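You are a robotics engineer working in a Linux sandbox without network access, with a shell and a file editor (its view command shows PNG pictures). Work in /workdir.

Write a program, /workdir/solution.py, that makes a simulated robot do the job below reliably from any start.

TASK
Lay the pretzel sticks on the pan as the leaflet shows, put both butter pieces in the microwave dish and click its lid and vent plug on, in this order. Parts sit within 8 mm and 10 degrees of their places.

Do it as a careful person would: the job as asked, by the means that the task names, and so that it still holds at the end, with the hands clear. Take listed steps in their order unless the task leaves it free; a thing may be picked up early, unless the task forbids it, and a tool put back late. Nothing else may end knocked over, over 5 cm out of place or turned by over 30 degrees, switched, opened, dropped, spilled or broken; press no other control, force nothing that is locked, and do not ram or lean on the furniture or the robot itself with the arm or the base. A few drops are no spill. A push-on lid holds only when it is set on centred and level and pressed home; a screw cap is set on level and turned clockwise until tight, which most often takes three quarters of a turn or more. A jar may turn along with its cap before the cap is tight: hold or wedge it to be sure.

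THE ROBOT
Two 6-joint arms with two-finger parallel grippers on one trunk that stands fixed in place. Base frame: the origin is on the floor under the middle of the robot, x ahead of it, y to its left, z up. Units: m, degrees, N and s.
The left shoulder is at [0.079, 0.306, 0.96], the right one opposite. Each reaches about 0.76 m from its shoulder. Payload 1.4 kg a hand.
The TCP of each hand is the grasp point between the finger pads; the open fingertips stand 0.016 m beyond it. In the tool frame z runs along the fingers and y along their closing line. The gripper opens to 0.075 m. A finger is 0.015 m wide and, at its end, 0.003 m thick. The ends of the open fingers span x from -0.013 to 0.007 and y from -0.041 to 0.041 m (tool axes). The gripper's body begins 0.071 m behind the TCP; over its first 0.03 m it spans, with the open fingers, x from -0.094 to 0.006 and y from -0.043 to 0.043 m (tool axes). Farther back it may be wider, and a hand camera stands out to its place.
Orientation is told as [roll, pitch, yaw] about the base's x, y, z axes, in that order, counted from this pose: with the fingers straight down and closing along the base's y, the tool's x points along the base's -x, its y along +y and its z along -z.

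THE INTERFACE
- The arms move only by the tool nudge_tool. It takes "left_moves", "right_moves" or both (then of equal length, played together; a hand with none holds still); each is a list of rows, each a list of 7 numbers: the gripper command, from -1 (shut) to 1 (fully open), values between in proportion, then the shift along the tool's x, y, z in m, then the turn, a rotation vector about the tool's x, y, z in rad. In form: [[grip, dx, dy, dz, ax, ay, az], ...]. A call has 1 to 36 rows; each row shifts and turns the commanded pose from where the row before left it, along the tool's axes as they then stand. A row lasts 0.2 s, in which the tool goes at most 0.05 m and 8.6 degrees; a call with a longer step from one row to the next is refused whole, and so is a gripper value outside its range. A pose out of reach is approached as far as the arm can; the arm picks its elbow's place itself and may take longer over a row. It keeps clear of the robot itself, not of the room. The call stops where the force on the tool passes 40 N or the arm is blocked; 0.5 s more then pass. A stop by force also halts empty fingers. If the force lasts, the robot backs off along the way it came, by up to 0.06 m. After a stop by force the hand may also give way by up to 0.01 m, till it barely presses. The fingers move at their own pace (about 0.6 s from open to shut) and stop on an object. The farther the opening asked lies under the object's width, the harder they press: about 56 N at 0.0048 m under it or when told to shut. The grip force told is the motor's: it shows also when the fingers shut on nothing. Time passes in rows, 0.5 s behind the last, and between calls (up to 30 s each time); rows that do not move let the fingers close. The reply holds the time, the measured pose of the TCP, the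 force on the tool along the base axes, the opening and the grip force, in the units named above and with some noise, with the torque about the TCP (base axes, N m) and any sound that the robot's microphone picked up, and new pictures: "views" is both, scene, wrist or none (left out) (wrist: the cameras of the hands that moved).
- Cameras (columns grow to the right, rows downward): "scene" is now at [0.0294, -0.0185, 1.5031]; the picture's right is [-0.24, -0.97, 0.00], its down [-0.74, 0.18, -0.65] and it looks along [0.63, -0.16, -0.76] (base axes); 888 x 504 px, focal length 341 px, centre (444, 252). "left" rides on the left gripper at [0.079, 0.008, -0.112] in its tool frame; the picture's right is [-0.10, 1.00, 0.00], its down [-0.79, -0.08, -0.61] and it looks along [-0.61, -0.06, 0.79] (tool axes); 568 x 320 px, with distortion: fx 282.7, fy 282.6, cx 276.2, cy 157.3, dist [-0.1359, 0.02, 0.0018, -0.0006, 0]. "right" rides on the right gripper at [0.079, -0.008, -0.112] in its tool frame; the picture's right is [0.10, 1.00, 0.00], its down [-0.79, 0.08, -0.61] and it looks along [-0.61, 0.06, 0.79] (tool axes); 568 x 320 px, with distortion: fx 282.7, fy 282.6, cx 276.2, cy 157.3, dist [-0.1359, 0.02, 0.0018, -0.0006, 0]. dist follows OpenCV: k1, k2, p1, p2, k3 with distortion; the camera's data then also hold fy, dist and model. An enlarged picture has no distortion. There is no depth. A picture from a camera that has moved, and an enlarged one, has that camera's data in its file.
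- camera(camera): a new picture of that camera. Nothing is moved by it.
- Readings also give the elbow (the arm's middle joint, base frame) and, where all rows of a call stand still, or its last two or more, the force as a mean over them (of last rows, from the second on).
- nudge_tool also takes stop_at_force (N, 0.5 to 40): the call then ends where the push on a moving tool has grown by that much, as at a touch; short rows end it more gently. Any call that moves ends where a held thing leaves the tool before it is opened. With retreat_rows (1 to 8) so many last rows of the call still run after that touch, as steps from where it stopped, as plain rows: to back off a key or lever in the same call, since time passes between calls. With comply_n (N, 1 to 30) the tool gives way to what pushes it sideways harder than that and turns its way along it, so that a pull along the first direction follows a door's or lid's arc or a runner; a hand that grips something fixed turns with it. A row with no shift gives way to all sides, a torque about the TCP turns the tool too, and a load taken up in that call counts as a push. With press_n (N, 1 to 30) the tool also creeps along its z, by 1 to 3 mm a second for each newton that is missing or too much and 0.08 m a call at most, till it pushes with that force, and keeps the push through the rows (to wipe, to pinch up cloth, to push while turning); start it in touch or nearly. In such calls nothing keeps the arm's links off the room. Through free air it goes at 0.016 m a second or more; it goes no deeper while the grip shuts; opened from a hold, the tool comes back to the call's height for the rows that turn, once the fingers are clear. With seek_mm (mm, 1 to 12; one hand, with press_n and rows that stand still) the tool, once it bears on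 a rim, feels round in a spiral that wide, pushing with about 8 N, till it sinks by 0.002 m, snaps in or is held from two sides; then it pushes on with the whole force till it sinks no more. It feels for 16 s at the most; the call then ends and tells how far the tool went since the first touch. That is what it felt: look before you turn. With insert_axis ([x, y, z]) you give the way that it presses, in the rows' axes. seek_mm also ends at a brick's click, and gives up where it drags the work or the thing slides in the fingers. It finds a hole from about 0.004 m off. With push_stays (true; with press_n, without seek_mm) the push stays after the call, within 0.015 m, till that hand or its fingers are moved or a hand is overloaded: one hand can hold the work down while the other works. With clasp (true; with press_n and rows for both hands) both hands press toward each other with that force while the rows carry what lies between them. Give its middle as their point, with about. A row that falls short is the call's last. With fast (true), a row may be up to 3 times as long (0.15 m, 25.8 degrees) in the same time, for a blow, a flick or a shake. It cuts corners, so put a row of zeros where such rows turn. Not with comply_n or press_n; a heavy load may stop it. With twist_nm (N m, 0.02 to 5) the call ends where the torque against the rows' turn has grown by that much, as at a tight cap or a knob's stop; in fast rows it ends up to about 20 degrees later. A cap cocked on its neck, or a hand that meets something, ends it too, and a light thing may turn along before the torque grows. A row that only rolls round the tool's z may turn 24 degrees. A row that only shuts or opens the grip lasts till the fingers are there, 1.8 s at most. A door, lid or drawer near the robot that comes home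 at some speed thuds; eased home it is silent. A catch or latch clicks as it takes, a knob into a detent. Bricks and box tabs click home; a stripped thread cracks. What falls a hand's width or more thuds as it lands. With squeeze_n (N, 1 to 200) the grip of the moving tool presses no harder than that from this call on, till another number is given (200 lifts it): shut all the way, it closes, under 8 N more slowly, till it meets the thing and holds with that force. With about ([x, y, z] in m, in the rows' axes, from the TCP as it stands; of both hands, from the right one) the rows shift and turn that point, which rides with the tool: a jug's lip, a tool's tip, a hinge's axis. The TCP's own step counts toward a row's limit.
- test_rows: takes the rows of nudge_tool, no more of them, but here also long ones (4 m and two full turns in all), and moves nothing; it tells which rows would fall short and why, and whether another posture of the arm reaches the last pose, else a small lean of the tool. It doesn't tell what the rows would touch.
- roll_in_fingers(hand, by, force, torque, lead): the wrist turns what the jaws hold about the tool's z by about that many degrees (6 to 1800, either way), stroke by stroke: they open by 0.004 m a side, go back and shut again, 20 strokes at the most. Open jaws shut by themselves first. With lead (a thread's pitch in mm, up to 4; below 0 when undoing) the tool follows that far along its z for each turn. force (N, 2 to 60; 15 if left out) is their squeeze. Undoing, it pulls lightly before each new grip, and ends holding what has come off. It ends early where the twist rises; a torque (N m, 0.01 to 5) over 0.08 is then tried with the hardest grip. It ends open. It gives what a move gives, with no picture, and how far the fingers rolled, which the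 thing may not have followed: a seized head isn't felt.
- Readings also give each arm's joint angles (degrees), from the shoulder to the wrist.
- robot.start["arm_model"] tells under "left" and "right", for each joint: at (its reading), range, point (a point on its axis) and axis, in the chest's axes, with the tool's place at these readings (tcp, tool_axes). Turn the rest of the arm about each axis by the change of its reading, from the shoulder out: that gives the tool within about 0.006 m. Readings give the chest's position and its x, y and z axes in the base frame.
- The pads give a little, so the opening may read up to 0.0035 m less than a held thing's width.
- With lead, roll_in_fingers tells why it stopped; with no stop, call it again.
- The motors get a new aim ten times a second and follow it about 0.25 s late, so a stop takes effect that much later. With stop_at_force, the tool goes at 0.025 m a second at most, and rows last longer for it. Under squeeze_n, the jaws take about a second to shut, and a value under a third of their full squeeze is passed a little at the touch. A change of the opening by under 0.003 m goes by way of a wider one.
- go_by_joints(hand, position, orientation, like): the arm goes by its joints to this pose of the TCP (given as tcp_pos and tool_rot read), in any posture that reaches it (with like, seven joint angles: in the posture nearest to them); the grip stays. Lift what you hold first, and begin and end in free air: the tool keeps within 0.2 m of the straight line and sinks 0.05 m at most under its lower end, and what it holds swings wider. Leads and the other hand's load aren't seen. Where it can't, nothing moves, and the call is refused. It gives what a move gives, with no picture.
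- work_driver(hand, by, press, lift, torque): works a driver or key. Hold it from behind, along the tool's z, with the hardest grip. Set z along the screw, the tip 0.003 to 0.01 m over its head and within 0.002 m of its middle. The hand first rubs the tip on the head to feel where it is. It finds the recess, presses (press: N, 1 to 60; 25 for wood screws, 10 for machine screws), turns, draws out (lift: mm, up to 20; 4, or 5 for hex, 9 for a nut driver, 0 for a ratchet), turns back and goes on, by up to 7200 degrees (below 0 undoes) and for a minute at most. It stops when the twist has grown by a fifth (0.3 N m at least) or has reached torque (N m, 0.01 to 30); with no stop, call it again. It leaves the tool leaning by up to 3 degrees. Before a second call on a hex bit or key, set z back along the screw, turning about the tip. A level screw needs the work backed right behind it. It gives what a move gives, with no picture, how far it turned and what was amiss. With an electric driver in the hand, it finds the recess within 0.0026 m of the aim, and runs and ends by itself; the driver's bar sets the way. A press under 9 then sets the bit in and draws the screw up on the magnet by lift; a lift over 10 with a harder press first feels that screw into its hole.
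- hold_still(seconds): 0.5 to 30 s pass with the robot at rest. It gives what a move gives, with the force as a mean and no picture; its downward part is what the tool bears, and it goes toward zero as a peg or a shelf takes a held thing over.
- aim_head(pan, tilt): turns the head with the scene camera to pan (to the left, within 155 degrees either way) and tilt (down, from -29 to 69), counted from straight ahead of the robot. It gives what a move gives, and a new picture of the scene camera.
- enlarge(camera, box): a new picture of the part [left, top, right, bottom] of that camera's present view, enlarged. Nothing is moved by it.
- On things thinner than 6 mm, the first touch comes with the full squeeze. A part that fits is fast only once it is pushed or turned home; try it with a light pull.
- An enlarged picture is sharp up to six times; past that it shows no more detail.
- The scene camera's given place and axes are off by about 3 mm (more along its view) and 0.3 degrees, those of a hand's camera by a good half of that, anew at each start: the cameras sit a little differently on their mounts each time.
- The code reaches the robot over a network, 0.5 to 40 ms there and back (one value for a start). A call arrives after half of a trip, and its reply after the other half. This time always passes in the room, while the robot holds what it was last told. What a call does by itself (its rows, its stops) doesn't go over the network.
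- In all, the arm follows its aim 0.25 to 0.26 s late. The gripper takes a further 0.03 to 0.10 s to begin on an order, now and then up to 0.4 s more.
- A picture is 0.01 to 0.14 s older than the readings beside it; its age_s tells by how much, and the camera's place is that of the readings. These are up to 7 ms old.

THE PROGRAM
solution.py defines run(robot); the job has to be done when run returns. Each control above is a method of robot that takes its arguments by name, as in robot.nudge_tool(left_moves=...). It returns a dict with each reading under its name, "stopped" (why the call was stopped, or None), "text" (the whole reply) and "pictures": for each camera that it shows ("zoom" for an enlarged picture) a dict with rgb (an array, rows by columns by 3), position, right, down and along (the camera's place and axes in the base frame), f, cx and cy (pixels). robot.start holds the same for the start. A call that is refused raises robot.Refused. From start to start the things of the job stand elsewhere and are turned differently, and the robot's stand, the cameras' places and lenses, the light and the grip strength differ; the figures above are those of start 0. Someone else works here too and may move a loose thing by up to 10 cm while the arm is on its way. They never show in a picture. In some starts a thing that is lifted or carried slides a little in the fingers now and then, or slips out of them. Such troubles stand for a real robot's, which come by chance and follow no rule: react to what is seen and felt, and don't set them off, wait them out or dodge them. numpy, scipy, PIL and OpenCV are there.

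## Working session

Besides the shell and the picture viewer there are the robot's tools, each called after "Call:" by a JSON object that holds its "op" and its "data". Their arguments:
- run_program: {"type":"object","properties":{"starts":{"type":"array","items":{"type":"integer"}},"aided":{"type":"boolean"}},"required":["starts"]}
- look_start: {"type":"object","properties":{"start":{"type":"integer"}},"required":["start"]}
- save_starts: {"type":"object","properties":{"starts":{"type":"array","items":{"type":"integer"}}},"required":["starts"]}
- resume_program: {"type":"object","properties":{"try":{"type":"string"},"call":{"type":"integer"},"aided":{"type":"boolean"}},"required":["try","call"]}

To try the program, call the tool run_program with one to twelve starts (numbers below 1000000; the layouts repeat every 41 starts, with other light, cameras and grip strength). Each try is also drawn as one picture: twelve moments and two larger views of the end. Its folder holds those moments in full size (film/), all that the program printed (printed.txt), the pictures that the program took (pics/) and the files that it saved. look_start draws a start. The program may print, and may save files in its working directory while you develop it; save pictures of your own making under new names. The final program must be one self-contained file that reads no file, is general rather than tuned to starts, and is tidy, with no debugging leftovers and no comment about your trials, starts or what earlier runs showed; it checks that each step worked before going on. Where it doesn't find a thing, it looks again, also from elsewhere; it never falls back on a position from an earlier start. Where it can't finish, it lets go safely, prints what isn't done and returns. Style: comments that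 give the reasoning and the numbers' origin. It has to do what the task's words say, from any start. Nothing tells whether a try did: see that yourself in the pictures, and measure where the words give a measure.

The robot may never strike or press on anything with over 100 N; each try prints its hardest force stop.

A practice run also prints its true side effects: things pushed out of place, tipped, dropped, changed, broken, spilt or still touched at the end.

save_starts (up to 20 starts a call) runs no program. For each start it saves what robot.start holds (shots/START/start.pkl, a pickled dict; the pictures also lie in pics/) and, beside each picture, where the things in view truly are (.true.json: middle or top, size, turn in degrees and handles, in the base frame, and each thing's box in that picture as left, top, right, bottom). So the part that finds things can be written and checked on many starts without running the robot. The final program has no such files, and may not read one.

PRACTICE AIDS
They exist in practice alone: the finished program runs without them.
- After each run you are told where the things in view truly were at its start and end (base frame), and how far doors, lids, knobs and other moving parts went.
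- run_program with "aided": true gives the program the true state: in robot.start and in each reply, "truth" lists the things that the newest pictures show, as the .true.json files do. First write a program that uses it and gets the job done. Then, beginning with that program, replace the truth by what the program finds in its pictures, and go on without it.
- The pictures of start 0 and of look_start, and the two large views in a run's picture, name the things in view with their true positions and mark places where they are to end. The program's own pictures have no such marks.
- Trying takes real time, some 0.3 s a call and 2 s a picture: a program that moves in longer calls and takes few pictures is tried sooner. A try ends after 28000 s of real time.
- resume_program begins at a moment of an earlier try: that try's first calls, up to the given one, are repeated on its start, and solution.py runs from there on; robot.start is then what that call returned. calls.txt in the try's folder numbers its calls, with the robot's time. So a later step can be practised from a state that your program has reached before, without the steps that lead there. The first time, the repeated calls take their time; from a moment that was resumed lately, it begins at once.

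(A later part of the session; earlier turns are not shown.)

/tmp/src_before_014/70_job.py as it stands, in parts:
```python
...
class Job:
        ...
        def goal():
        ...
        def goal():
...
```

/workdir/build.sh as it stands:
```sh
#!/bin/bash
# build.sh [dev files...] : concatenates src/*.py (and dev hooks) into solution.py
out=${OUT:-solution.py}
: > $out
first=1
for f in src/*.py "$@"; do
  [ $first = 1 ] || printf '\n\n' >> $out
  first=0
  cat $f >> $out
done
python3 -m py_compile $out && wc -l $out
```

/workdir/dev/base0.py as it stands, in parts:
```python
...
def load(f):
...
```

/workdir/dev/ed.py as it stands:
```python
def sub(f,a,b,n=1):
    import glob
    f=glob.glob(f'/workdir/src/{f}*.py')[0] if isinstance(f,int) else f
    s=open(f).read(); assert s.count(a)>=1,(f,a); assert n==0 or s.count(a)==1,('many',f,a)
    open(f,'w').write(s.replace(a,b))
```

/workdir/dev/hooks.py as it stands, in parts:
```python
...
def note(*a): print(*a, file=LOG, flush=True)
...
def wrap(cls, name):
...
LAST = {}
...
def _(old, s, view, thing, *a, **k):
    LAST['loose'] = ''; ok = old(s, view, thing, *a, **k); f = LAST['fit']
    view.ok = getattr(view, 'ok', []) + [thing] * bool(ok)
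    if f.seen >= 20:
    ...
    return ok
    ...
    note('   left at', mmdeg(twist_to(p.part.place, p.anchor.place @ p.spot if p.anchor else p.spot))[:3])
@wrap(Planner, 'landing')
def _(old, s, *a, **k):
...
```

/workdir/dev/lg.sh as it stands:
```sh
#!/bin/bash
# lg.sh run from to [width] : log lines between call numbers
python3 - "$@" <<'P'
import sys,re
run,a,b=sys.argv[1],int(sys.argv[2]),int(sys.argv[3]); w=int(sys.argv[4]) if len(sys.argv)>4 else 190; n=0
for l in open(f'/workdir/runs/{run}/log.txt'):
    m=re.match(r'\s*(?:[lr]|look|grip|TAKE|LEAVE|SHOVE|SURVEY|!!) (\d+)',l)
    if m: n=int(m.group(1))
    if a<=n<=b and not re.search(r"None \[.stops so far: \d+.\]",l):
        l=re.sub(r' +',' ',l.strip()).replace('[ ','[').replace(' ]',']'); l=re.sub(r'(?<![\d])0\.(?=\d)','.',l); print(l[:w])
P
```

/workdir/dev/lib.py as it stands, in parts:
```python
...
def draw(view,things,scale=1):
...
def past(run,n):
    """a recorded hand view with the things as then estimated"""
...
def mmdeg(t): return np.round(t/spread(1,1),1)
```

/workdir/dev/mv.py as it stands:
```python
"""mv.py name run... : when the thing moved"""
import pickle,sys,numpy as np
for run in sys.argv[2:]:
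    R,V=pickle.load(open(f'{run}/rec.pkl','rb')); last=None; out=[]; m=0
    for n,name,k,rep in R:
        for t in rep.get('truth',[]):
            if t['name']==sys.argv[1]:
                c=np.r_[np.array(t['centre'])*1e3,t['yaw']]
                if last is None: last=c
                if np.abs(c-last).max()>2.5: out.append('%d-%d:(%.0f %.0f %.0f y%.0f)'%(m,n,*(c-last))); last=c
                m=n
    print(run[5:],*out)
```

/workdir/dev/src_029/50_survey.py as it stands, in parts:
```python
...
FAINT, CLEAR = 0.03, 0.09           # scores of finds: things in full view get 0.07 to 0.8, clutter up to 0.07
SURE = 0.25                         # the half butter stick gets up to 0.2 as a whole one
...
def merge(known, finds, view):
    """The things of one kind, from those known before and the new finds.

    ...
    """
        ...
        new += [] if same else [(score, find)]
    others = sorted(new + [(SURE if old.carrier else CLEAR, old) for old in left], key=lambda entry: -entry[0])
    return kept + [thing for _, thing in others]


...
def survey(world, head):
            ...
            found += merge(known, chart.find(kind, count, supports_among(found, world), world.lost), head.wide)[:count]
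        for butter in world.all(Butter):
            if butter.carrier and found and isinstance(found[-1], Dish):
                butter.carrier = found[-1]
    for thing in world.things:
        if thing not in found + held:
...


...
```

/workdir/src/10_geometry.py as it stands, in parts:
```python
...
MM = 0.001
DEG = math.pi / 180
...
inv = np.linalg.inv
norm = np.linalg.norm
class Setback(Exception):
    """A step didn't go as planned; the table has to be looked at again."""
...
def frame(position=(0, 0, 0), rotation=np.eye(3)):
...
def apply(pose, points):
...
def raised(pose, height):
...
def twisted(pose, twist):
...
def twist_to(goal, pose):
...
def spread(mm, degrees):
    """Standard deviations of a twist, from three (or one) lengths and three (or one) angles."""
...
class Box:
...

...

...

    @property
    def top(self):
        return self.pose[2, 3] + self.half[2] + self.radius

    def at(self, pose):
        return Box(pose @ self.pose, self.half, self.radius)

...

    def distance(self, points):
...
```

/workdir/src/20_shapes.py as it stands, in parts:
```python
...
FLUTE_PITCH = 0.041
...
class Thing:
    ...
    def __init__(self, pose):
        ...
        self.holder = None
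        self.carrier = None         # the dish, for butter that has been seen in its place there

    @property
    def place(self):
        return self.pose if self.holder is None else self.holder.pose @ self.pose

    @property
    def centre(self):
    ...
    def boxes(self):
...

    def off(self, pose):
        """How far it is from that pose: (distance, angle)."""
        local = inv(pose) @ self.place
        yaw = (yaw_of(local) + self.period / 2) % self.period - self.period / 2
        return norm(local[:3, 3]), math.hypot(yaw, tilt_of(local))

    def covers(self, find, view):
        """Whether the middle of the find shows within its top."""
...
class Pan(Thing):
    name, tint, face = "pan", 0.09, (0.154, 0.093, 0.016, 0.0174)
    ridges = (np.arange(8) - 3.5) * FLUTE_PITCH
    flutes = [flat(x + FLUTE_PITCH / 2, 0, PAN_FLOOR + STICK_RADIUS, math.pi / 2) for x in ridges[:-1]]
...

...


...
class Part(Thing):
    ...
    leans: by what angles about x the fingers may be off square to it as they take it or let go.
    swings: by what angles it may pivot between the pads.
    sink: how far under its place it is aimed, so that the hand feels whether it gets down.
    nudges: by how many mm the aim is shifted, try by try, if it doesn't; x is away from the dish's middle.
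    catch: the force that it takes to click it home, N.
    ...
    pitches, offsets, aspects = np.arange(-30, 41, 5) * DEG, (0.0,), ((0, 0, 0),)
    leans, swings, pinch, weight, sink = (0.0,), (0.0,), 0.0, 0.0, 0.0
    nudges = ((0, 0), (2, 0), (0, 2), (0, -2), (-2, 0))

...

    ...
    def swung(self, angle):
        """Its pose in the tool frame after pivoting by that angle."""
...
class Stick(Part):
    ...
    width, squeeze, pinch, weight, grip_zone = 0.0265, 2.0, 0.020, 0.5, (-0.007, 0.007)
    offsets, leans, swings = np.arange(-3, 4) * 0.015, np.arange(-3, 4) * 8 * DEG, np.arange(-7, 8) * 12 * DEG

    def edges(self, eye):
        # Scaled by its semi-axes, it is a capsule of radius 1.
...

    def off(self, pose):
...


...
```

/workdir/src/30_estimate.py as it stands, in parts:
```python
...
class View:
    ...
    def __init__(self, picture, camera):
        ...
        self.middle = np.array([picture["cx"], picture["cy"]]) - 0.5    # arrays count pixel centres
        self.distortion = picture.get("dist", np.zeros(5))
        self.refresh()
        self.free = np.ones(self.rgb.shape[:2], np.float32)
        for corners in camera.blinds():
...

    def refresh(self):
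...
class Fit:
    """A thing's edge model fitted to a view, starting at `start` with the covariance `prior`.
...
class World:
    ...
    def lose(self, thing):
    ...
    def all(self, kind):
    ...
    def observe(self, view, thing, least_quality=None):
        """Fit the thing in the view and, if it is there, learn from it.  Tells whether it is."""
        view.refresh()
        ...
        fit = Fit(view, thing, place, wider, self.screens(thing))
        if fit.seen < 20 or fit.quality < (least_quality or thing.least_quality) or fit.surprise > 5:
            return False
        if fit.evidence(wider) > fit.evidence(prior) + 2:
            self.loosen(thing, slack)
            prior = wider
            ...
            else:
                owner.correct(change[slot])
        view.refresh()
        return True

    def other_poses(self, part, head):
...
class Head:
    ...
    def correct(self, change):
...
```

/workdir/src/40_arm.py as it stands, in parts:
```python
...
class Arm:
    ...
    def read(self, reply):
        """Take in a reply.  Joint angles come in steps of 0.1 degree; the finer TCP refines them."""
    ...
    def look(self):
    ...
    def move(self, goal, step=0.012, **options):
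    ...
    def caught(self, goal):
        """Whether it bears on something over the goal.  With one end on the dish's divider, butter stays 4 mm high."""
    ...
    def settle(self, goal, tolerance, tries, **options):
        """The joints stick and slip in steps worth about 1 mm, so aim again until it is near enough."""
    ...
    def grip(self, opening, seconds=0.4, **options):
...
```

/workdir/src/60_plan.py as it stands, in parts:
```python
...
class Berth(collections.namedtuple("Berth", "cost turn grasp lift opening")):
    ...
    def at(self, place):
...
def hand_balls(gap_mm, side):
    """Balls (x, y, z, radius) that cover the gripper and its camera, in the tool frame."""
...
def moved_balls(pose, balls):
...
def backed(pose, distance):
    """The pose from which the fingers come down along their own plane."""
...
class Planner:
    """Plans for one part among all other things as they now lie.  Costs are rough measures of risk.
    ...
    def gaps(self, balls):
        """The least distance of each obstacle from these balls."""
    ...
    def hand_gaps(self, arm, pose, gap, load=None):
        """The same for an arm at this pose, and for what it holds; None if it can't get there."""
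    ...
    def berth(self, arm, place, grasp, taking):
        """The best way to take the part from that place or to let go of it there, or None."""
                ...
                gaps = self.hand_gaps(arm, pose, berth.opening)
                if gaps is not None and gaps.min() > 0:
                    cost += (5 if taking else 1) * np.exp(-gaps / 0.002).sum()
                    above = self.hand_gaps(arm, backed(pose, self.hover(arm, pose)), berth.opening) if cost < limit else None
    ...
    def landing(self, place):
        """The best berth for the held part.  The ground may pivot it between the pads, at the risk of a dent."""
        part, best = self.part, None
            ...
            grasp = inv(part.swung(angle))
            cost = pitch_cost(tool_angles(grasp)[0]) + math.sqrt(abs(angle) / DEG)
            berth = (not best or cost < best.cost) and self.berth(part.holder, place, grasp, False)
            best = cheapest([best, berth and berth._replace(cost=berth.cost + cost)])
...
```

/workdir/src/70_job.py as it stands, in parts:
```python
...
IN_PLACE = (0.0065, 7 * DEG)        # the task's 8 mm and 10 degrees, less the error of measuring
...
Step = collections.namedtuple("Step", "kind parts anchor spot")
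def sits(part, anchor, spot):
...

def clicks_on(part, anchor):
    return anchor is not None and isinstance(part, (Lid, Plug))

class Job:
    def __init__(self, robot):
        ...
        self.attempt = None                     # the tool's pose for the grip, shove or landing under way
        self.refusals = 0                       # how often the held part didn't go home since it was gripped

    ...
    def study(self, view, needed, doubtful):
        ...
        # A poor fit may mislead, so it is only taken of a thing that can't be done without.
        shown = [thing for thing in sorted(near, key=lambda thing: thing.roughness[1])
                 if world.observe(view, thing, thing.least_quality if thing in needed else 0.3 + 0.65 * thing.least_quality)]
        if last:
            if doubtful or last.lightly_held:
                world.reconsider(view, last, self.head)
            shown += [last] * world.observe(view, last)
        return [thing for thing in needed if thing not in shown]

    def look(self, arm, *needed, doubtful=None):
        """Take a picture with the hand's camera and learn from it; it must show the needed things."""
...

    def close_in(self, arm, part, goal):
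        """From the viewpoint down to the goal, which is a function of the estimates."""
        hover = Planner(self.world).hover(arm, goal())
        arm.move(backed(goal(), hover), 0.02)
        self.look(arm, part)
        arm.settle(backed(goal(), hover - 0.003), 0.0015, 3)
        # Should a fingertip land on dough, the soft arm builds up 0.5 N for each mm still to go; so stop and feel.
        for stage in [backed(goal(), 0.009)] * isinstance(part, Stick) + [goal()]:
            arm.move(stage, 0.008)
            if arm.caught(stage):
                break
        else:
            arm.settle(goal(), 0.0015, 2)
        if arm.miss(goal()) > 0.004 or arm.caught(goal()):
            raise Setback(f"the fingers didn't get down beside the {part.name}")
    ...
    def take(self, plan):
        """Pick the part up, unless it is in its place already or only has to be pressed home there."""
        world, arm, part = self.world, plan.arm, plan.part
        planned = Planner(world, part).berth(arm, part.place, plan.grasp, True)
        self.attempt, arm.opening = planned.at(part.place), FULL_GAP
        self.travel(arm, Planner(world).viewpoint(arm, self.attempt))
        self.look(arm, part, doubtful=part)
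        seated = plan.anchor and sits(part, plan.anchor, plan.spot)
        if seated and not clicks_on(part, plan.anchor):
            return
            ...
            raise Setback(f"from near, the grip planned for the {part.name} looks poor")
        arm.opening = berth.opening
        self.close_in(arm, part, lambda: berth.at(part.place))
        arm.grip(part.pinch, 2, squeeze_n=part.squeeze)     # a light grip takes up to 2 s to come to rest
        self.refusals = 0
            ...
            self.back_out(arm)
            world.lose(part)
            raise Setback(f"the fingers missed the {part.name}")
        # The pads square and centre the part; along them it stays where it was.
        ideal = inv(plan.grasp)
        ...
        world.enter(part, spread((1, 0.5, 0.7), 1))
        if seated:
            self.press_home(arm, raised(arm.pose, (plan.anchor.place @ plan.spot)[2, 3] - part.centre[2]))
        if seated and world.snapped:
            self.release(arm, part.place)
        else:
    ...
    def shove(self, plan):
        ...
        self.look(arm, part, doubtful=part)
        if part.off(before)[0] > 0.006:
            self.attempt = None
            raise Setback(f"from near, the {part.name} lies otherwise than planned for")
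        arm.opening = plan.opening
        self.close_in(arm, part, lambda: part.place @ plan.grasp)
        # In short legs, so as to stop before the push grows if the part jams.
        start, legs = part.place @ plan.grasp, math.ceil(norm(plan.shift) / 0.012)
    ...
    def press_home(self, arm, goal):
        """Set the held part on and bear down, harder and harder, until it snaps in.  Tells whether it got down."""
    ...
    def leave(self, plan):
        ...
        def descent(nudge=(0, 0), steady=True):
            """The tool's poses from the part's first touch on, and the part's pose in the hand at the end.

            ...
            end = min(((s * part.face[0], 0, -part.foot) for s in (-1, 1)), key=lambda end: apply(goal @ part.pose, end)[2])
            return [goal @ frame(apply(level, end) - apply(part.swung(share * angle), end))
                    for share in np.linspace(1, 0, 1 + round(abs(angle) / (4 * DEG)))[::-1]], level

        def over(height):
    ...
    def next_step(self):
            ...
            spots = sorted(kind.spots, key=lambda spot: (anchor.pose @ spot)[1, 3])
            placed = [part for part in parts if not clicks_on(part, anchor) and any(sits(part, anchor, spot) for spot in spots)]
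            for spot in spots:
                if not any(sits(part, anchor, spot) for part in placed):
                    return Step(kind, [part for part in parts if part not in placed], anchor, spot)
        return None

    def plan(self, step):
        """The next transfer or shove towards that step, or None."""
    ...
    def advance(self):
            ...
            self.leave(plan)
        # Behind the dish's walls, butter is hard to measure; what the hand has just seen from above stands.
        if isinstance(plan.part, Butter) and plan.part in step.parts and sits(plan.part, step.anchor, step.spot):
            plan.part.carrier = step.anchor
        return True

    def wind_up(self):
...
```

View /tmp/m.png

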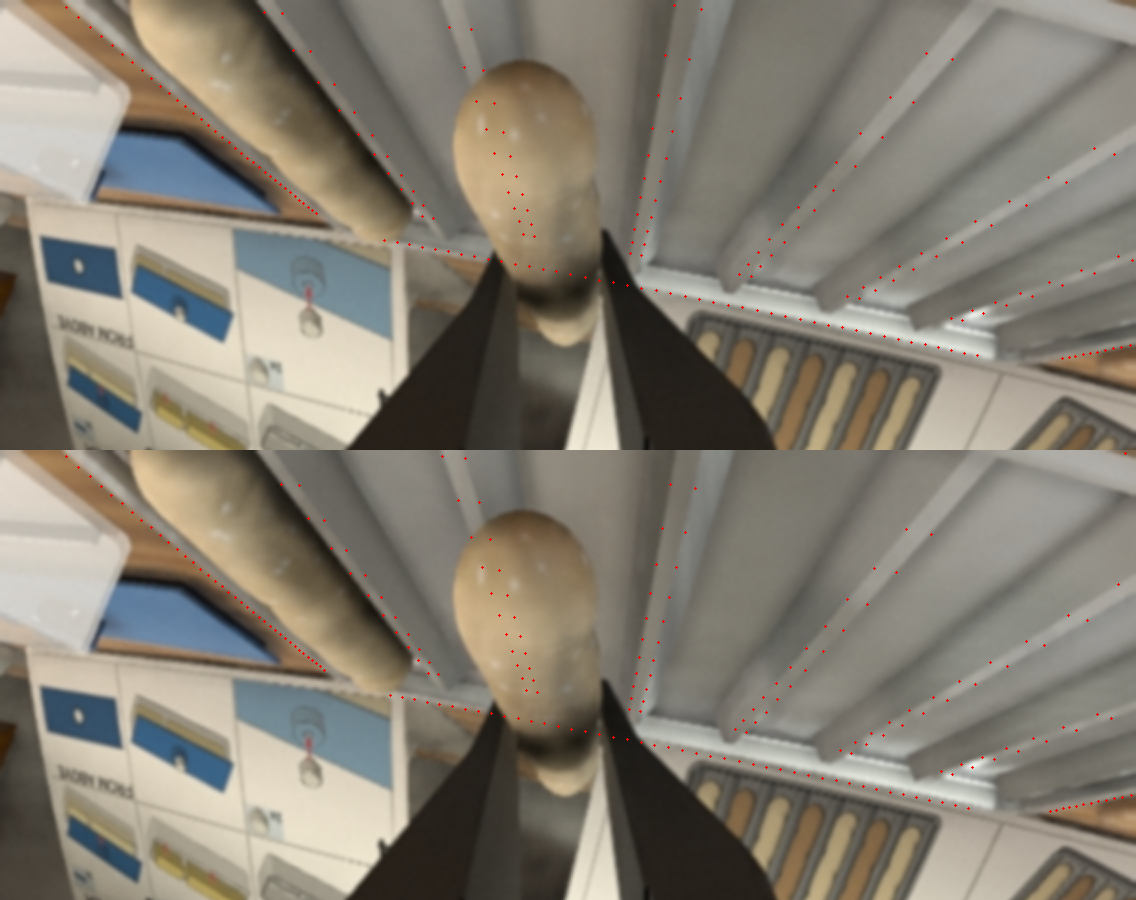

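```bash
cd /workdir; cat > /tmp/a.py <<'E'
exec(open('/workdir/dev/lib.py').read())
for n in (71,74,79,203,214):
    try: v,T=past('031_start41',n)
    except Exception: continue
    pan=[t for t in T if isinstance(t,Pan)][0]
    scr=[b for t in T if isinstance(t,(Part,Dish)) and norm(t.centre-pan.centre)<.35 for b in t.boxes()]
    for d in ((0,0),(0,4),(0,-4),(4,0),(-4,0),(5,4)):
        st=frame((d[0]*1e-3,d[1]*1e-3,0))@pan.pose
        f=Fit(v,pan,st,np.diag(spread(1,.25)**2),scr); g=Fit(v,pan,st,np.diag(spread((3.2,3.2,1),(.25,.25,2))**2),scr)
        print(n,d,'narrow q%.2f'%f.quality,mmdeg(twist_to(f.pose,pan.pose)),'wide q%.2f'%g.quality,mmdeg(twist_to(g.pose,pan.pose)))
E
python3 /tmp/a.py; cat runs/03[1]_*/log.txt runs/029*/log.txt | grep -oE "[x~]*Pan [0-9]+/[0-9.]+/[0-9.]+" | python3 -c "
import sys,numpy as np,re
A=[(l.startswith('x'),'~' in l,*map(float,re.findall(r'[\d.]+',l))) for l in sys.stdin]; A=np.array(A)
for nm,m in (('acc',(A[:,0]==0)&(A[:,1]==0)),('loose',A[:,1]==1),('rej',A[:,0]==1)):
    m=m&(A[:,2]>80); print(nm,m.sum(),np.histogram(A[m,3],np.arange(0,1.01,.1))[0])
"
```

```text
71 (0, 0) narrow q0.41 [-0.4  0.   0.   0.1  0.  -0. ] wide q0.42 [-0.9  0.   0.   0.1 -0.  -0.1]
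71 (0, 4) narrow q0.36 [ 0.5  1.2 -1.1  0.1 -0.2  0. ] wide q0.42 [-0.9  0.   0.   0.1 -0.  -0.1]
71 (0, -4) narrow q0.41 [-0.4 -0.   0.   0.1  0.  -0. ] wide q0.42 [-0.9  0.   0.   0.1 -0.  -0. ]
71 (4, 0) narrow q0.22 [ 4.3 -0.1  0.   0.1 -0.  -0.1] wide q0.41 [-0.4  0.   0.   0.1  0.  -0. ]
71 (-4, 0) narrow q0.37 [-2.6  0.   0.1  0.1 -0.1 -0.1] wide q0.42 [-1.3  0.   0.   0.1 -0.  -0.1]
71 (5, 4) narrow q0.38 [ 4.4  2.  -2.2  0.3 -0.1  0.2] wide q0.41 [-0.3  0.   0.   0.1  0.  -0. ]
74 (0, 0) narrow q0.48 [-0.5  0.1  0.1 -0.  -0.1  0. ] wide q0.49 [-1.4  0.1  0.1 -0.  -0.1 -0. ]
74 (0, 4) narrow q0.47 [-0.4  0.3 -0.1 -0.  -0.1  0.1] wide q0.49 [-1.4  0.1  0.1 -0.  -0.2 -0. ]
74 (0, -4) narrow q0.48 [-0.5  0.   0.1 -0.  -0.1 -0. ] wide q0.49 [-1.4  0.1  0.1 -0.  -0.1 -0. ]
74 (4, 0) narrow q0.33 [ 2.9  0.   0.  -0.   0.   0.1] wide q0.48 [-0.5  0.1  0.1 -0.  -0.1  0. ]
74 (-4, 0) narrow q0.47 [-3.3  0.1  0.1 -0.  -0.2 -0.1] wide q0.48 [-2.   0.1  0.1 -0.  -0.2 -0. ]
74 (5, 4) narrow q0.36 [ 4.7  2.2 -1.7  0.2 -0.1  0.2] wide q0.48 [-0.3  0.1  0.1 -0.  -0.1  0. ]
79 (0, 0) narrow q0.42 [ 0.4  0.2  0.4 -0.1 -0.1 -0. ] wide q0.46 [ 1.8  0.2  0.5 -0.1 -0.1  0.1]
79 (0, 4) narrow q0.46 [ 0.6  0.3  0.5 -0.1 -0.2  0. ] wide q0.46 [ 1.8  0.2  0.5 -0.1 -0.1  0.1]
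79 (0, -4) narrow q0.41 [ 0.4  0.2  0.5 -0.  -0.1 -0. ] wide q0.45 [ 1.9  0.2  0.5 -0.1 -0.1  0.1]
79 (4, 0) narrow q0.43 [ 4.   0.1  0.5 -0.  -0.1 -0. ] wide q0.46 [ 3.   0.2  0.5 -0.1 -0.1  0.1]
79 (-4, 0) narrow q0.33 [-2.7  0.3  0.4  0.  -0.2 -0.2] wide q0.43 [ 0.6  0.2  0.5 -0.1 -0.1  0. ]
79 (5, 4) narrow q0.35 [ 4.5  1.4 -0.2 -0.2 -0.2  0.3] wide q0.46 [ 3.2  0.2  0.5 -0.1 -0.1  0.1]
203 (0, 0) narrow q0.46 [ 0.3  0.4 -0.4  0.   0.  -0. ] wide q0.46 [ 0.5  0.4 -0.4  0.   0.  -0. ]
203 (0, 4) narrow q0.46 [ 0.2  0.5 -0.4 -0.   0.  -0.1] wide q0.46 [ 0.5  0.4 -0.4 -0.   0.  -0. ]
203 (0, -4) narrow q0.46 [ 0.3  0.3 -0.4  0.   0.   0. ] wide q0.46 [ 0.5  0.4 -0.4  0.   0.  -0. ]
203 (4, 0) narrow q0.39 [ 4.6  0.3 -0.3  0.   0.  -0.1] wide q0.47 [ 1.1  0.4 -0.4 -0.   0.1  0. ]
203 (-4, 0) narrow q0.29 [-3.8  0.5 -0.4  0.   0.1 -0.1] wide q0.45 [-0.2  0.5 -0.4  0.   0.  -0.1]
203 (5, 4) narrow q0.40 [ 5.3  0.4 -0.4  0.   0.  -0.1] wide q0.41 [ 5.6  0.3 -0.3  0.   0.1 -0.2]
214 (0, 0) narrow q0.43 [-0.4  0.1  0.2 -0.2 -0.1 -0. ] wide q0.49 [-2.6  0.2  0.2 -0.2 -0.2 -0. ]
214 (0, 4) narrow q0.31 [ 0.2  3.5 -1.1 -0.3 -0.2  0.1] wide q0.50 [-2.7  0.2  0.2 -0.2 -0.2 -0. ]
214 (0, -4) narrow q0.42 [-0.3  0.   0.2 -0.1 -0.1 -0.1] wide q0.49 [-2.5  0.2  0.2 -0.2 -0.1 -0. ]
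214 (4, 0) narrow q0.32 [ 3.7 -0.1  0.2 -0.1 -0.1 -0.1] wide q0.45 [-0.8  0.1  0.2 -0.2 -0.1 -0. ]
214 (-4, 0) narrow q0.53 [-4.   0.2  0.2 -0.2 -0.2  0. ] wide q0.52 [-4.3  0.3  0.2 -0.2 -0.2  0. ]
214 (5, 4) narrow q0.31 [ 4.8  3.8 -1.5 -0.1 -0.1  0.1] wide q0.46 [-0.8  0.1  0.2 -0.2 -0.1 -0. ]
acc 815 [  0   0   0   1   1  48 132 270 262 101]
loose 7 [0 0 0 0 1 3 0 1 0 2]
rej 30 [ 5  3  5  3 14  0  0  0  0  0]
```

```bash
cd /workdir; cat > /tmp/a.py <<'E'
exec(open('/workdir/dev/lib.py').read())
rng=np.random.default_rng(0)
for n in (71,74,203):
    v,T=past('031_start41',n)
    pan=[t for t in T if isinstance(t,Pan)][0]
    scr=[b for t in T if isinstance(t,(Part,Dish)) and norm(t.centre-pan.centre)<.35 for b in t.boxes()]
    F=[Fit(v,pan,twisted(pan.pose,rng.normal(size=6)*spread(3,1)),np.diag(spread(2,1)**2),scr) for _ in range(40)]
    F.sort(key=lambda f:-f.quality)
    for f in F[:3]: print(n,'q%.2f'%f.quality,mmdeg(twist_to(f.pose,pan.pose)))
    if n==74: pan.pose=F[0].pose; cv2.imwrite('/tmp/m.png',draw(v,[pan],2)[:450])
E
python3 /tmp/a.py
```

```text
71 q0.42 [-0.9  0.   0.   0.1 -0.  -0.2]
71 q0.42 [-1.1  0.   0.   0.1 -0.  -0.1]
71 q0.42 [-1.2  0.   0.1  0.1 -0.  -0.1]
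74 q0.51 [-2.5  0.1  0.1 -0.  -0.2 -0.1]
74 q0.51 [-2.6  0.1  0.1 -0.  -0.3 -0.1]
74 q0.50 [-1.5  0.1  0.1 -0.1 -0.2 -0. ]
203 q0.47 [ 1.4  0.4 -0.3 -0.   0.1  0.2]
203 q0.47 [ 0.9  0.4 -0.5 -0.  -0.1  0. ]
203 q0.47 [ 1.2  0.4 -0.3  0.   0.2  0.1]
```

View /tmp/m.png

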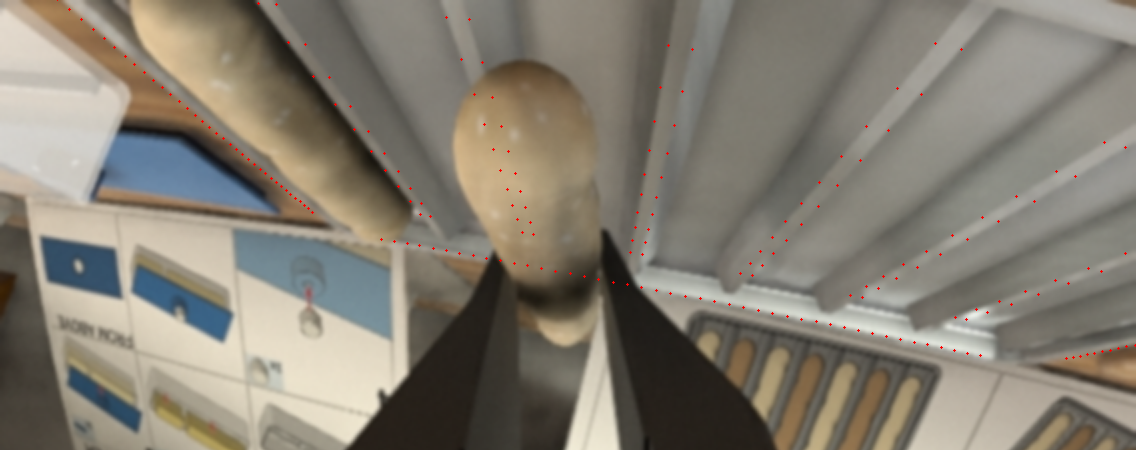

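```bash
cd /workdir; cp -r src dev/src_031; cat > /tmp/e.py <<'E'
exec(open('/workdir/dev/ed.py').read())
# parts that ride on their carrier
sub(20,'''        self.carrier = None         # the dish, for butter that has been seen in its place there

    @property
    def place(self):
        return self.pose if self.holder is None else self.holder.pose @ self.pose
''','''        self.carrier = None         # the pan or dish, once it has been seen from near in its place there
        self.seat = None            # its pose on the carrier

    @property
    def place(self):
        if self.carrier:
            return self.carrier.pose @ self.seat
        return self.holder.pose @ self.pose if self.holder else self.pose
''')
sub(20,'''    @property
    def place(self):
        return self.carrier.pose @ self.spots[0] if self.carrier else super().place

''','')
sub(20,'''    def off(self, pose):
        local = inv(pose) @ self.place
        return norm(local[:3, 3]), math.acos(min(1, abs(local[0, 0])))
''','''    def off(self, pose):
        local = inv(pose) @ self.place
        return norm(local[:3, 3]), math.acos(min(1, abs(local[0, 0])))

    def shows_as(self, find, view):
        return self.covers(find, view) if self.carrier else super().shows_as(find, view)
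''')
sub(20,'''    name, tint, face = "pan", 0.09, (0.154, 0.093, 0.016, 0.0174)
''','''    name, tint, face, least_quality = "pan", 0.09, (0.154, 0.093, 0.016, 0.0174), 0.38
''')
sub(20,'''    swings: by what angles it may pivot between the pads.
''','''    swings: by what angles it may pivot between the pads.
    flop: from what tilt it is left to fall flat, rather than pivoted against the grip.
''')
sub(20,'''    leans, swings, pinch, weight, sink = (0.0,), (0.0,), 0.0, 0.0, 0.0
''','''    leans, swings, flop, pinch, weight, sink = (0.0,), (0.0,), 0.0, 0.0, 0.0, 0.0
''')
sub(20,'''np.arange(-3, 4) * 8 * DEG, np.arange(-7, 8) * 12 * DEG
''','''np.arange(-3, 4) * 8 * DEG, np.arange(-7, 8) * 12 * DEG
    flop = 28 * DEG     # dough takes such a fall, but may break when it is bent
''')
sub(30,'''        self.distortion = picture.get("dist", np.zeros(5))
''','''        self.distortion = picture.get("dist", np.zeros(5))
        self.shown = []                                                 # the things that have been made out in it
''')
sub(30,'''learn from it.  Tells whether it is."""''','''learn from it."""''')
sub(30,'''or fit.surprise > 5:
            return False
''','''or fit.surprise > 5:
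            return
        view.shown.append(thing)
''')
sub(30,'''                owner.correct(change[slot])
        view.refresh()
        return True
''','''                owner.correct(change[slot])
        view.refresh()
''')
sub(50,'''    others = sorted(new + [(SURE if old.carrier else CLEAR, old) for old in left], key=lambda entry: -entry[0])
    return kept + [thing for _, thing in others]
''','''    hidden = [(SURE if isinstance(old.carrier, Dish) else CLEAR, old) for old in left]
    return kept + [thing for _, thing in sorted(new + hidden, key=lambda entry: -entry[0])]
''')
sub(50,'''        for butter in world.all(Butter):
            if butter.carrier and found and isinstance(found[-1], Dish):
                butter.carrier = found[-1]
''','''        for part, thing in itertools.product(world.things, found):
            if type(part.carrier) is type(thing):
                part.carrier = thing
''')
# the closing fingers must not meet anything either
sub(60,'''                if gaps is not None and gaps.min() > 0:
''','''                # Shut on the part, the fingers must be clear too, or they would straddle a ridge of the pan.
                if gaps is not None and gaps.min() > 0 and self.hand_gaps(arm, pose, self.part.width).min() > 0:
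''')
sub(60,'''The ground may pivot it between the pads, at the risk of a dent."""''','''The ground may pivot it between the pads, at the risk of harming it."""''')
sub(60,'''+ math.sqrt(abs(angle) / DEG)
''','''+ math.sqrt(abs(angle) / DEG) + 3 * (0 < part.flop < abs(angle))
''')
sub(70,'''        shown = [thing for thing in sorted(near, key=lambda thing: thing.roughness[1])
                 if world.observe(view, thing, thing.least_quality if thing in needed else 0.3 + 0.65 * thing.least_quality)]
''','''        for thing in sorted(near, key=lambda thing: thing.roughness[1]):
            world.observe(view, thing, thing.least_quality if thing in needed else 0.3 + 0.65 * thing.least_quality)
''')
sub(70,'''            shown += [last] * world.observe(view, last)
        return [thing for thing in needed if thing not in shown]
''','''            world.observe(view, last)
        self.shown = view.shown
        return [thing for thing in needed if thing not in view.shown]
''')
sub(70,'''        self.refusals = 0                       # how often''','''        self.shown = []                         # the things made out in the last picture of a hand
        self.refusals = 0                       # how often''')
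sub(70,'''        """Pick the part up, unless it is in its place already or only has to be pressed home there."""
        world, arm, part = self.world, plan.arm, plan.part
''','''        """Pick the part up, unless it is in its place already or only has to be slid or pressed home there."""
        world, arm, part = self.world, plan.arm, plan.part
''')
sub(70,'''        self.look(arm, part, doubtful=part)
        seated = plan.anchor and sits(part, plan.anchor, plan.spot)
''','''        self.look(arm, *[plan.anchor] * in_flute(part, plan.anchor, plan.spot), part, doubtful=part)
        seated, slides = plan.anchor and sits(part, plan.anchor, plan.spot), in_flute(part, plan.anchor, plan.spot)
''')
sub(70,'''            world.lose(part)
            raise Setback(f"the fingers missed the {part.name}")
''','''            if part not in self.look(arm).shown:
                world.lose(part)
            raise Setback(f"the fingers missed the {part.name}")
''')
sub(70,'''        if seated:
            self.press_home(arm, raised(arm.pose, (plan.anchor.place @ plan.spot)[2, 3] - part.centre[2]))
        if seated and world.snapped:
''','''        if seated or slides:
            x, y, z = (plan.anchor.place @ plan.spot)[:3, 3] - part.centre
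            if slides:      # over the ridges the grip is too shallow for a safe lift
                arm.settle(frame((x, y, 0)) @ arm.pose, 0.0012, 3, push=0)
            else:
                self.press_home(arm, raised(arm.pose, z))
        if slides or (seated and world.snapped):
''')
sub(70,'''def clicks_on(part, anchor):
''','''def in_flute(part, anchor, spot):
    return isinstance(anchor, Pan) and bool(np.all(np.less(part.off(anchor.place @ spot), (FLUTE_PITCH / 2, IN_PLACE[1]))))


def clicks_on(part, anchor):
''')
sub(70,'''            return [goal @ frame(apply(level, end) - apply(part.swung(share * angle), end))
                    for share in np.linspace(1, 0, 1 + round(abs(angle) / (4 * DEG)))[::-1]], level
''','''            pivot = math.copysign(max(0, abs(angle) - part.flop), angle)
            way = [goal @ frame(apply(level, end) - apply(part.swung(swing), end))
                   for swing in np.linspace(pivot, 0, 1 + round(abs(pivot) / (4 * DEG)))[::-1]]
            return way, inv(way[-1]) @ goal @ level
''')
sub(70,'''and the part's pose in the hand at the end.''','''and the pose in the hand at which the part ends.''')
sub(70,'''            placed = [part for part in parts if not clicks_on(part, anchor) and any(sits(part, anchor, spot) for spot in spots)]
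            for spot in spots:
                if not any(sits(part, anchor, spot) for part in placed):
                    return Step(kind, [part for part in parts if part not in placed], anchor, spot)
''','''            for spot in spots:
                if not any(part.carrier and sits(part, anchor, spot) for part in parts):
                    return Step(kind, [part for part in parts if not part.carrier], anchor, spot)
''')
sub(70,'''        # Behind the dish's walls, butter is hard to measure; what the hand has just seen from above stands.
        if isinstance(plan.part, Butter) and plan.part in step.parts and sits(plan.part, step.anchor, step.spot):
            plan.part.carrier = step.anchor
        return True
''','''        self.confirm(plan.part, step)
        return True

    def confirm(self, part, step):
        """If the hand has just seen the part in its place, that stands: later views of it are poorer."""
        # A flute leaves a stick more room than the task does, so the pan must have shown as well.
        measured = isinstance(part, Butter) or (isinstance(part, Stick) and step.anchor in self.shown)
        if measured and part in step.parts and sits(part, step.anchor, step.spot):
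            part.seat, part.carrier = inv(step.anchor.pose) @ part.pose, step.anchor
''')
E
python3 /tmp/e.py; grep -n "world.observe\|\.observe(" src/*.py; dev/lg.sh 031_start107 343 372 170
```

```text
src/50_survey.py:225:    world.observe(view, thing, 0.1)
src/70_job.py:54:            world.observe(view, thing, thing.least_quality if thing in needed else 0.3 + 0.65 * thing.least_quality)
src/70_job.py:58:            world.observe(view, last)
src/70_job.py:111:            world.observe(self.look(arm), fingers)
look 343 d [.5 1.6 .8 .2 -.1 .1] | CD 38/.81/2.4, Pan 76/.92/2.4, BB 72/.88/2.8, xSS 76/.37/2.3, xSS 43/.38/4.2, RS 76/.53/.9, Plug 130/.72/8.0
SETBACK from near, the grip planned for the vent plug looks poor
r 345 n3 (.296 -.206 .820 p16 y-44 r-4) miss [2. .5 .6 0. -.3 -0.] F [-.5 -.8 -1.1] gap 75.0
r 346 n19 (.200 -.500 .980 p10 y-25 r0) miss [-.3 1. .9 .3 .5 .2] F [-.4 3.2 -1.2] gap 75.0
SURVEY 348 12
SHOVE 348 vent plug (.335 -.240 .737 y3 t60) right cost 9.4 (.337 -.265 .748 p20 y-87 r-0) by [-1.8 35. 0.]
r 349 n18 (.334 -.208 .793 p20 y-87 r0) miss [1. .6 1.3 .6 -.3 0.] F [0. -.4 2.6] gap 75.0
look 350 d [1.3 .5 .2 .1 -.2 .2] | CD 29/.71/2.9, Pan 42/.94/2.0, BB 61/.91/.5, SS 43/.46/1.3, Plug 104/.75/1.2
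r 351 n5 (.338 -.265 .773 p19 y-88 r-3) miss [4.4 4.1 2.3 .7 -1. .6] F [-2.7 .1 5.5] gap 9.0
look 352 d [1.7 .6 .8 .1 -.3 0.] | xCD 40/.08/3.1, BB 72/.91/4.2, Plug 102/.69/1.0
r 353 n4 (.338 -.265 .770 p19 y-87 r-5) miss [5.9 4.5 5.3 .6 -1.4 .7] F [-2.9 2.8 6.9] gap 8.9
r 354 n3 (.338 -.265 .770 p19 y-87 r-5) miss [5.2 4.3 4.6 .7 -1. .4] F [-2.3 3.3 7.8] gap 8.9
r 355 n2 (.338 -.265 .770 p19 y-87 r-5) miss [5.2 4. 4.3 .7 -1.1 .1] F [-1.2 3.4 7.8] gap 8.9
r 356 n5 (.337 -.265 .747 p19 y-87 r-5) miss [7.4 7.2 14.5 1.9 -1.3 .2] F [-2. 5.6 19.9] gap 8.7
SETBACK the fingers didn't get down beside the vent plug
grip 358 (.0187,) {} gap 18.7 .0
r 359 n8 (.339 -.263 .818 p18 y-87 r-6) miss [-1.5 -1.8 -1. .1 .3 -.7] F [.1 -.2 -2.8] gap 18.7
r 360 n16 (.200 -.500 .980 p10 y-25 r0) miss [-.8 1.6 -5.8 1.3 1. -.8] F [-.4 3.3 -1.2] gap 18.7
SURVEY 362 12 closed dish (.392 -.397 .774 y93 t0) s.67
TAKE 362 vent plug (.335 -.241 .737 y3 t65) right cost 2.5 grasp (-.007 .000 .013 p40 y0 r0) to closed dish (.000 .000 .023 y0 t0) t=2492
r 363 n14 (.304 -.242 .794 p-25 y2 r0) miss [-2.8 -.5 -3.1 .1 .3 -.1] F [1.9 -.7 0.] gap 74.9
look 364 d [2.6 .1 -.8 .2 -.6 -0.] | CD 29/.72/1.8, Pan 28/.92/3.1, BB 84/.90/2.3, xRS 22/.37/2.8, Plug 106/.55/3.7
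r 365 n3 (.344 -.240 .775 p-26 y3 r0) miss [-1.4 -2.5 -.7 -.4 .2 .4] F [-2.3 -.1 .4] gap 39.5
look 366 d [.8 -.5 -.3 -0. -.2 0.] | CD 28/.75/3.8, Pan 29/.84/.8, BB 48/.84/.3, SS 27/.57/.9, SS 21/.52/1.5, RS 31/.45/2.3, xRS 21/.38/1.6, Plug 102/.74/5.2
r 367 n1 (.344 -.240 .772 p-26 y3 r0) miss [-1. -.4 -1. -.1 .1 -0.] F [-1.5 .1 .7] gap 39.5
r 368 n4 (.344 -.240 .749 p-26 y3 r0) miss [1.2 -.3 -1.3 -.1 -.1 -0.] F [-2.3 .3 1.8] gap 39.5
grip 369 (.0, 2) {'squeeze_n': 30} gap 20.7 26.4
r 370 n3 (.346 -.241 .773 p-26 y3 r1) miss [-3.3 -.9 1.5 -0. .5 .1] F [2.7 .4 -1.8] gap 20.7
look 371 d [.8 .3 -0. 0. -.2 -0.] | CD 30/.73/.9, Pan 33/.86/.7, BB 46/.91/.2, SS 30/.53/.5, SS 21/.55/1.4, RS 31/.44/1.6, xRS 25/.34/1.9, Plug 69/.68/2.1 | held [3.9 .1 
LEAVE 371 vent plug closed dish (.000 .000 .023 y0 t0) pivot 3
```

```bash
cd /workdir; python3 dev/mv.py "microwave dish" runs/031_start107; cat > /tmp/a.py <<'E'
exec(open('/workdir/dev/lib.py').read())
R,V=pickle.load(open('runs/031_start107/rec.pkl','rb')); R={r[0]:r for r in R}
d=[v for v in V if v['n']==352][-1]; tool=d['tool']
for n in (350,352,356,361,362):
    print(n,[(t['name'],t['centre'],t['yaw']) for t in R[n][3].get('truth',[]) if 'dish' in t['name'] or 'caddy' in t['name']], R[n][3].get('right_wrist_torque'), R[n][3].get('right_joint angles'))
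for k,p,h in d['things']:
    t=globals()[k](p); B=hand_balls(9,-1); b=moved_balls(tool,B)
    g=np.min([bx.distance(b[:,:3])-b[:,3] for bx in t.boxes()],0); 
    if g.min()<.04: print(k,p[:3,3],'gap',g.min(),B[g.argmin()],b[g.argmin()])
E
python3 /tmp/a.py; python3 dev/m.py 2 700 31_107:350,352; ls runs/031_start107/film | head -20
```

```text
031_start107 350-351:(-2 -23 0 y5) 357-358:(1 -13 0 y1)
350 [('microwave dish', [0.388, -0.361, 0.748], -92.0), ('microwave dish lid', [0.388, -0.361, 0.778], -92.0)] None None
352 [('microwave dish', [0.388, -0.384, 0.748], -88.0), ('microwave dish lid', [0.388, -0.384, 0.778], -89.0)] None None
356 [('microwave dish', [0.388, -0.385, 0.748], -88.0), ('microwave dish lid', [0.388, -0.385, 0.778], -89.0)] [-0.57, 0.05, 0.02] [8.6, 23.6, 0.0, 131.1, 27.1, 104.9, 99.5]
361 [('microwave dish', [0.389, -0.397, 0.748], -87.0), ('microwave dish lid', [0.389, -0.397, 0.778], -87.0), ('caddy handle', [0.292, -0.608, 0.751], 0.0), ('caddy slat', [0.347, -0.602, 0.753], -90.0)] None None
362 [('microwave dish', [0.389, -0.397, 0.748], -87.0), ('microwave dish lid', [0.389, -0.397, 0.778], -87.0), ('caddy handle', [0.292, -0.608, 0.751], 0.0), ('caddy slat', [0.347, -0.602, 0.753], -90.0)] None None
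ClosedDish [ 0.393 -0.36   0.774] gap 0.002818728634380821 [-0.015  0.01   0.006  0.   ] [ 0.355 -0.276  0.775  0.   ]
ButterBoard [ 0.293 -0.354  0.725] gap 0.032546626746018305 [ 0.006 -0.009  0.016  0.   ] [ 0.335 -0.26   0.759  0.   ]
Plug [ 0.335 -0.241  0.737] gap 0.017645287706107446 [ 0.006 -0.009  0.016  0.   ] [ 0.335 -0.26   0.759  0.   ]
00_0s.png
01_33s.png
02_63s.png
03_102s.png
04_163s.png
05_218s.png
06_287s.png
07_364s.png
08_503s.png
09_619s.png
10_768s.png
11_940s.png
```

View /tmp/m.png

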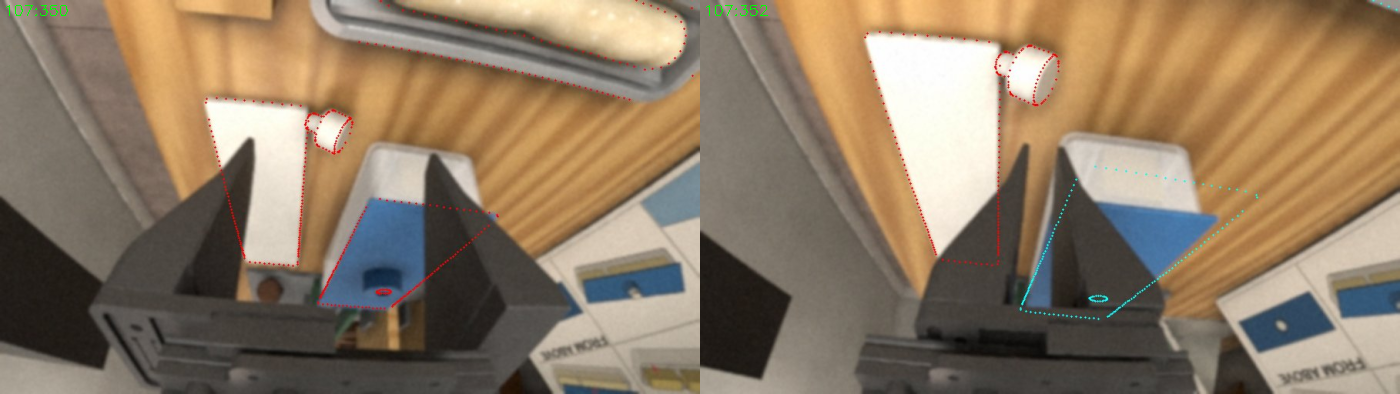

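```bash
cd /workdir; cat > /tmp/e.py <<'E'
exec(open('/workdir/dev/ed.py').read())
sub(70,'''    def close_in(self, arm, part, goal):
        """From the viewpoint down to the goal, which is a function of the estimates."""
        hover = Planner(self.world).hover(arm, goal())
        arm.move(backed(goal(), hover), 0.02)
        self.look(arm, part)
        arm.settle(backed(goal(), hover - 0.003), 0.0015, 3)
        # Should a fingertip land on dough, the soft arm builds up 0.5 N for each mm still to go; so stop and feel.
        for stage in [backed(goal(), 0.009)] * isinstance(part, Stick) + [goal()]:
            arm.move(stage, 0.008)
            if arm.caught(stage):
                break
        else:
            arm.settle(goal(), 0.0015, 2)
''','''    def close_in(self, arm, part, opening, goal):
        """From the viewpoint down to the goal, which is a function of the estimates."""
        hover = Planner(self.world).hover(arm, goal())
        arm.grip(opening)
        arm.move(backed(goal(), hover), 0.02)
        self.look(arm, part)
        # Should a fingertip land on dough, the soft arm builds up 0.5 N for each mm still to go; so stop and feel.
        for height, tries in [(hover - 0.003, 3)] + [(0.009, 1)] * isinstance(part, Stick) + [(0, 1), (0, 2)]:
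            arm.settle(backed(goal(), height), 0.0015, tries)
            if arm.caught(backed(goal(), height)):
                break
''')
sub(70,'''        arm.opening = berth.opening
        self.close_in(arm, part, lambda: berth.at(part.place))
''','''        self.close_in(arm, part, berth.opening, lambda: berth.at(part.place))
''')
sub(70,'''        if part.off(before)[0] > 0.006:
''','''        gaps = Planner(self.world, part).hand_gaps(arm, part.place @ plan.grasp, plan.opening)
        if part.off(before)[0] > 0.006 or gaps is None or gaps.min() < 0:
''')
sub(70,'''        arm.opening = plan.opening
        self.close_in(arm, part, lambda: part.place @ plan.grasp)
''','''        self.close_in(arm, part, plan.opening, lambda: part.place @ plan.grasp)
''')
sub('/workdir/dev/hooks.py',"ok = old(s, view, thing, *a, **k); f = LAST['fit']","old(s, view, thing, *a, **k); ok = thing in view.shown; f = LAST['fit']")
sub('/workdir/dev/hooks.py',"@wrap(Planner, 'landing')","""@wrap(Job, 'confirm')
def _(old, s, part, step):
    old(s, part, step); note('   confirm', bool(part.carrier), mmdeg(twist_to(part.place, step.anchor.place @ step.spot))[:3])
@wrap(Planner, 'landing')""")
E
python3 /tmp/e.py; cat > dev/force.py <<'E'
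# ---- dev: force lengthwise errors and swings on first placements; stop after the sticks ----
FORCE = dict(n=0, swing=0)
_leave = Job.leave
def leave(s, p):
    if isinstance(p.anchor, Pan):
        k = FORCE['n'] = FORCE['n'] + 1; seed = FORCE.setdefault('seed', int(s.world.corner[0] * 1e4)); k += seed
        if k % 2:
            d = (9, -10, 11, -9)[k // 2 % 4] * MM; note('FORCE shift', d); p = p._replace(spot=p.spot @ frame((d, 0, 0)))
        else:
            FORCE['swing'] = 24 * DEG; note('FORCE swing')
    try: _leave(s, p)
    finally: FORCE['swing'] = 0
Job.leave = leave
_landing = Planner.landing
def landing(s, place):
    if FORCE['swing']:
        s.part.swings = (-FORCE['swing'], FORCE['swing'])
        try: b = _landing(s, place)
        finally: del s.part.swings
        if b: return b
    return _landing(s, place)
Planner.landing = landing
_next = Job.next_step
def next_step(s):
    st = _next(s)
    return st if st and not issubclass(st.kind, (Butter, Dish)) else None
Job.next_step = next_step
E
./build.sh dev/hooks.py dev/force.py
```

```text
2446 solution.py
```

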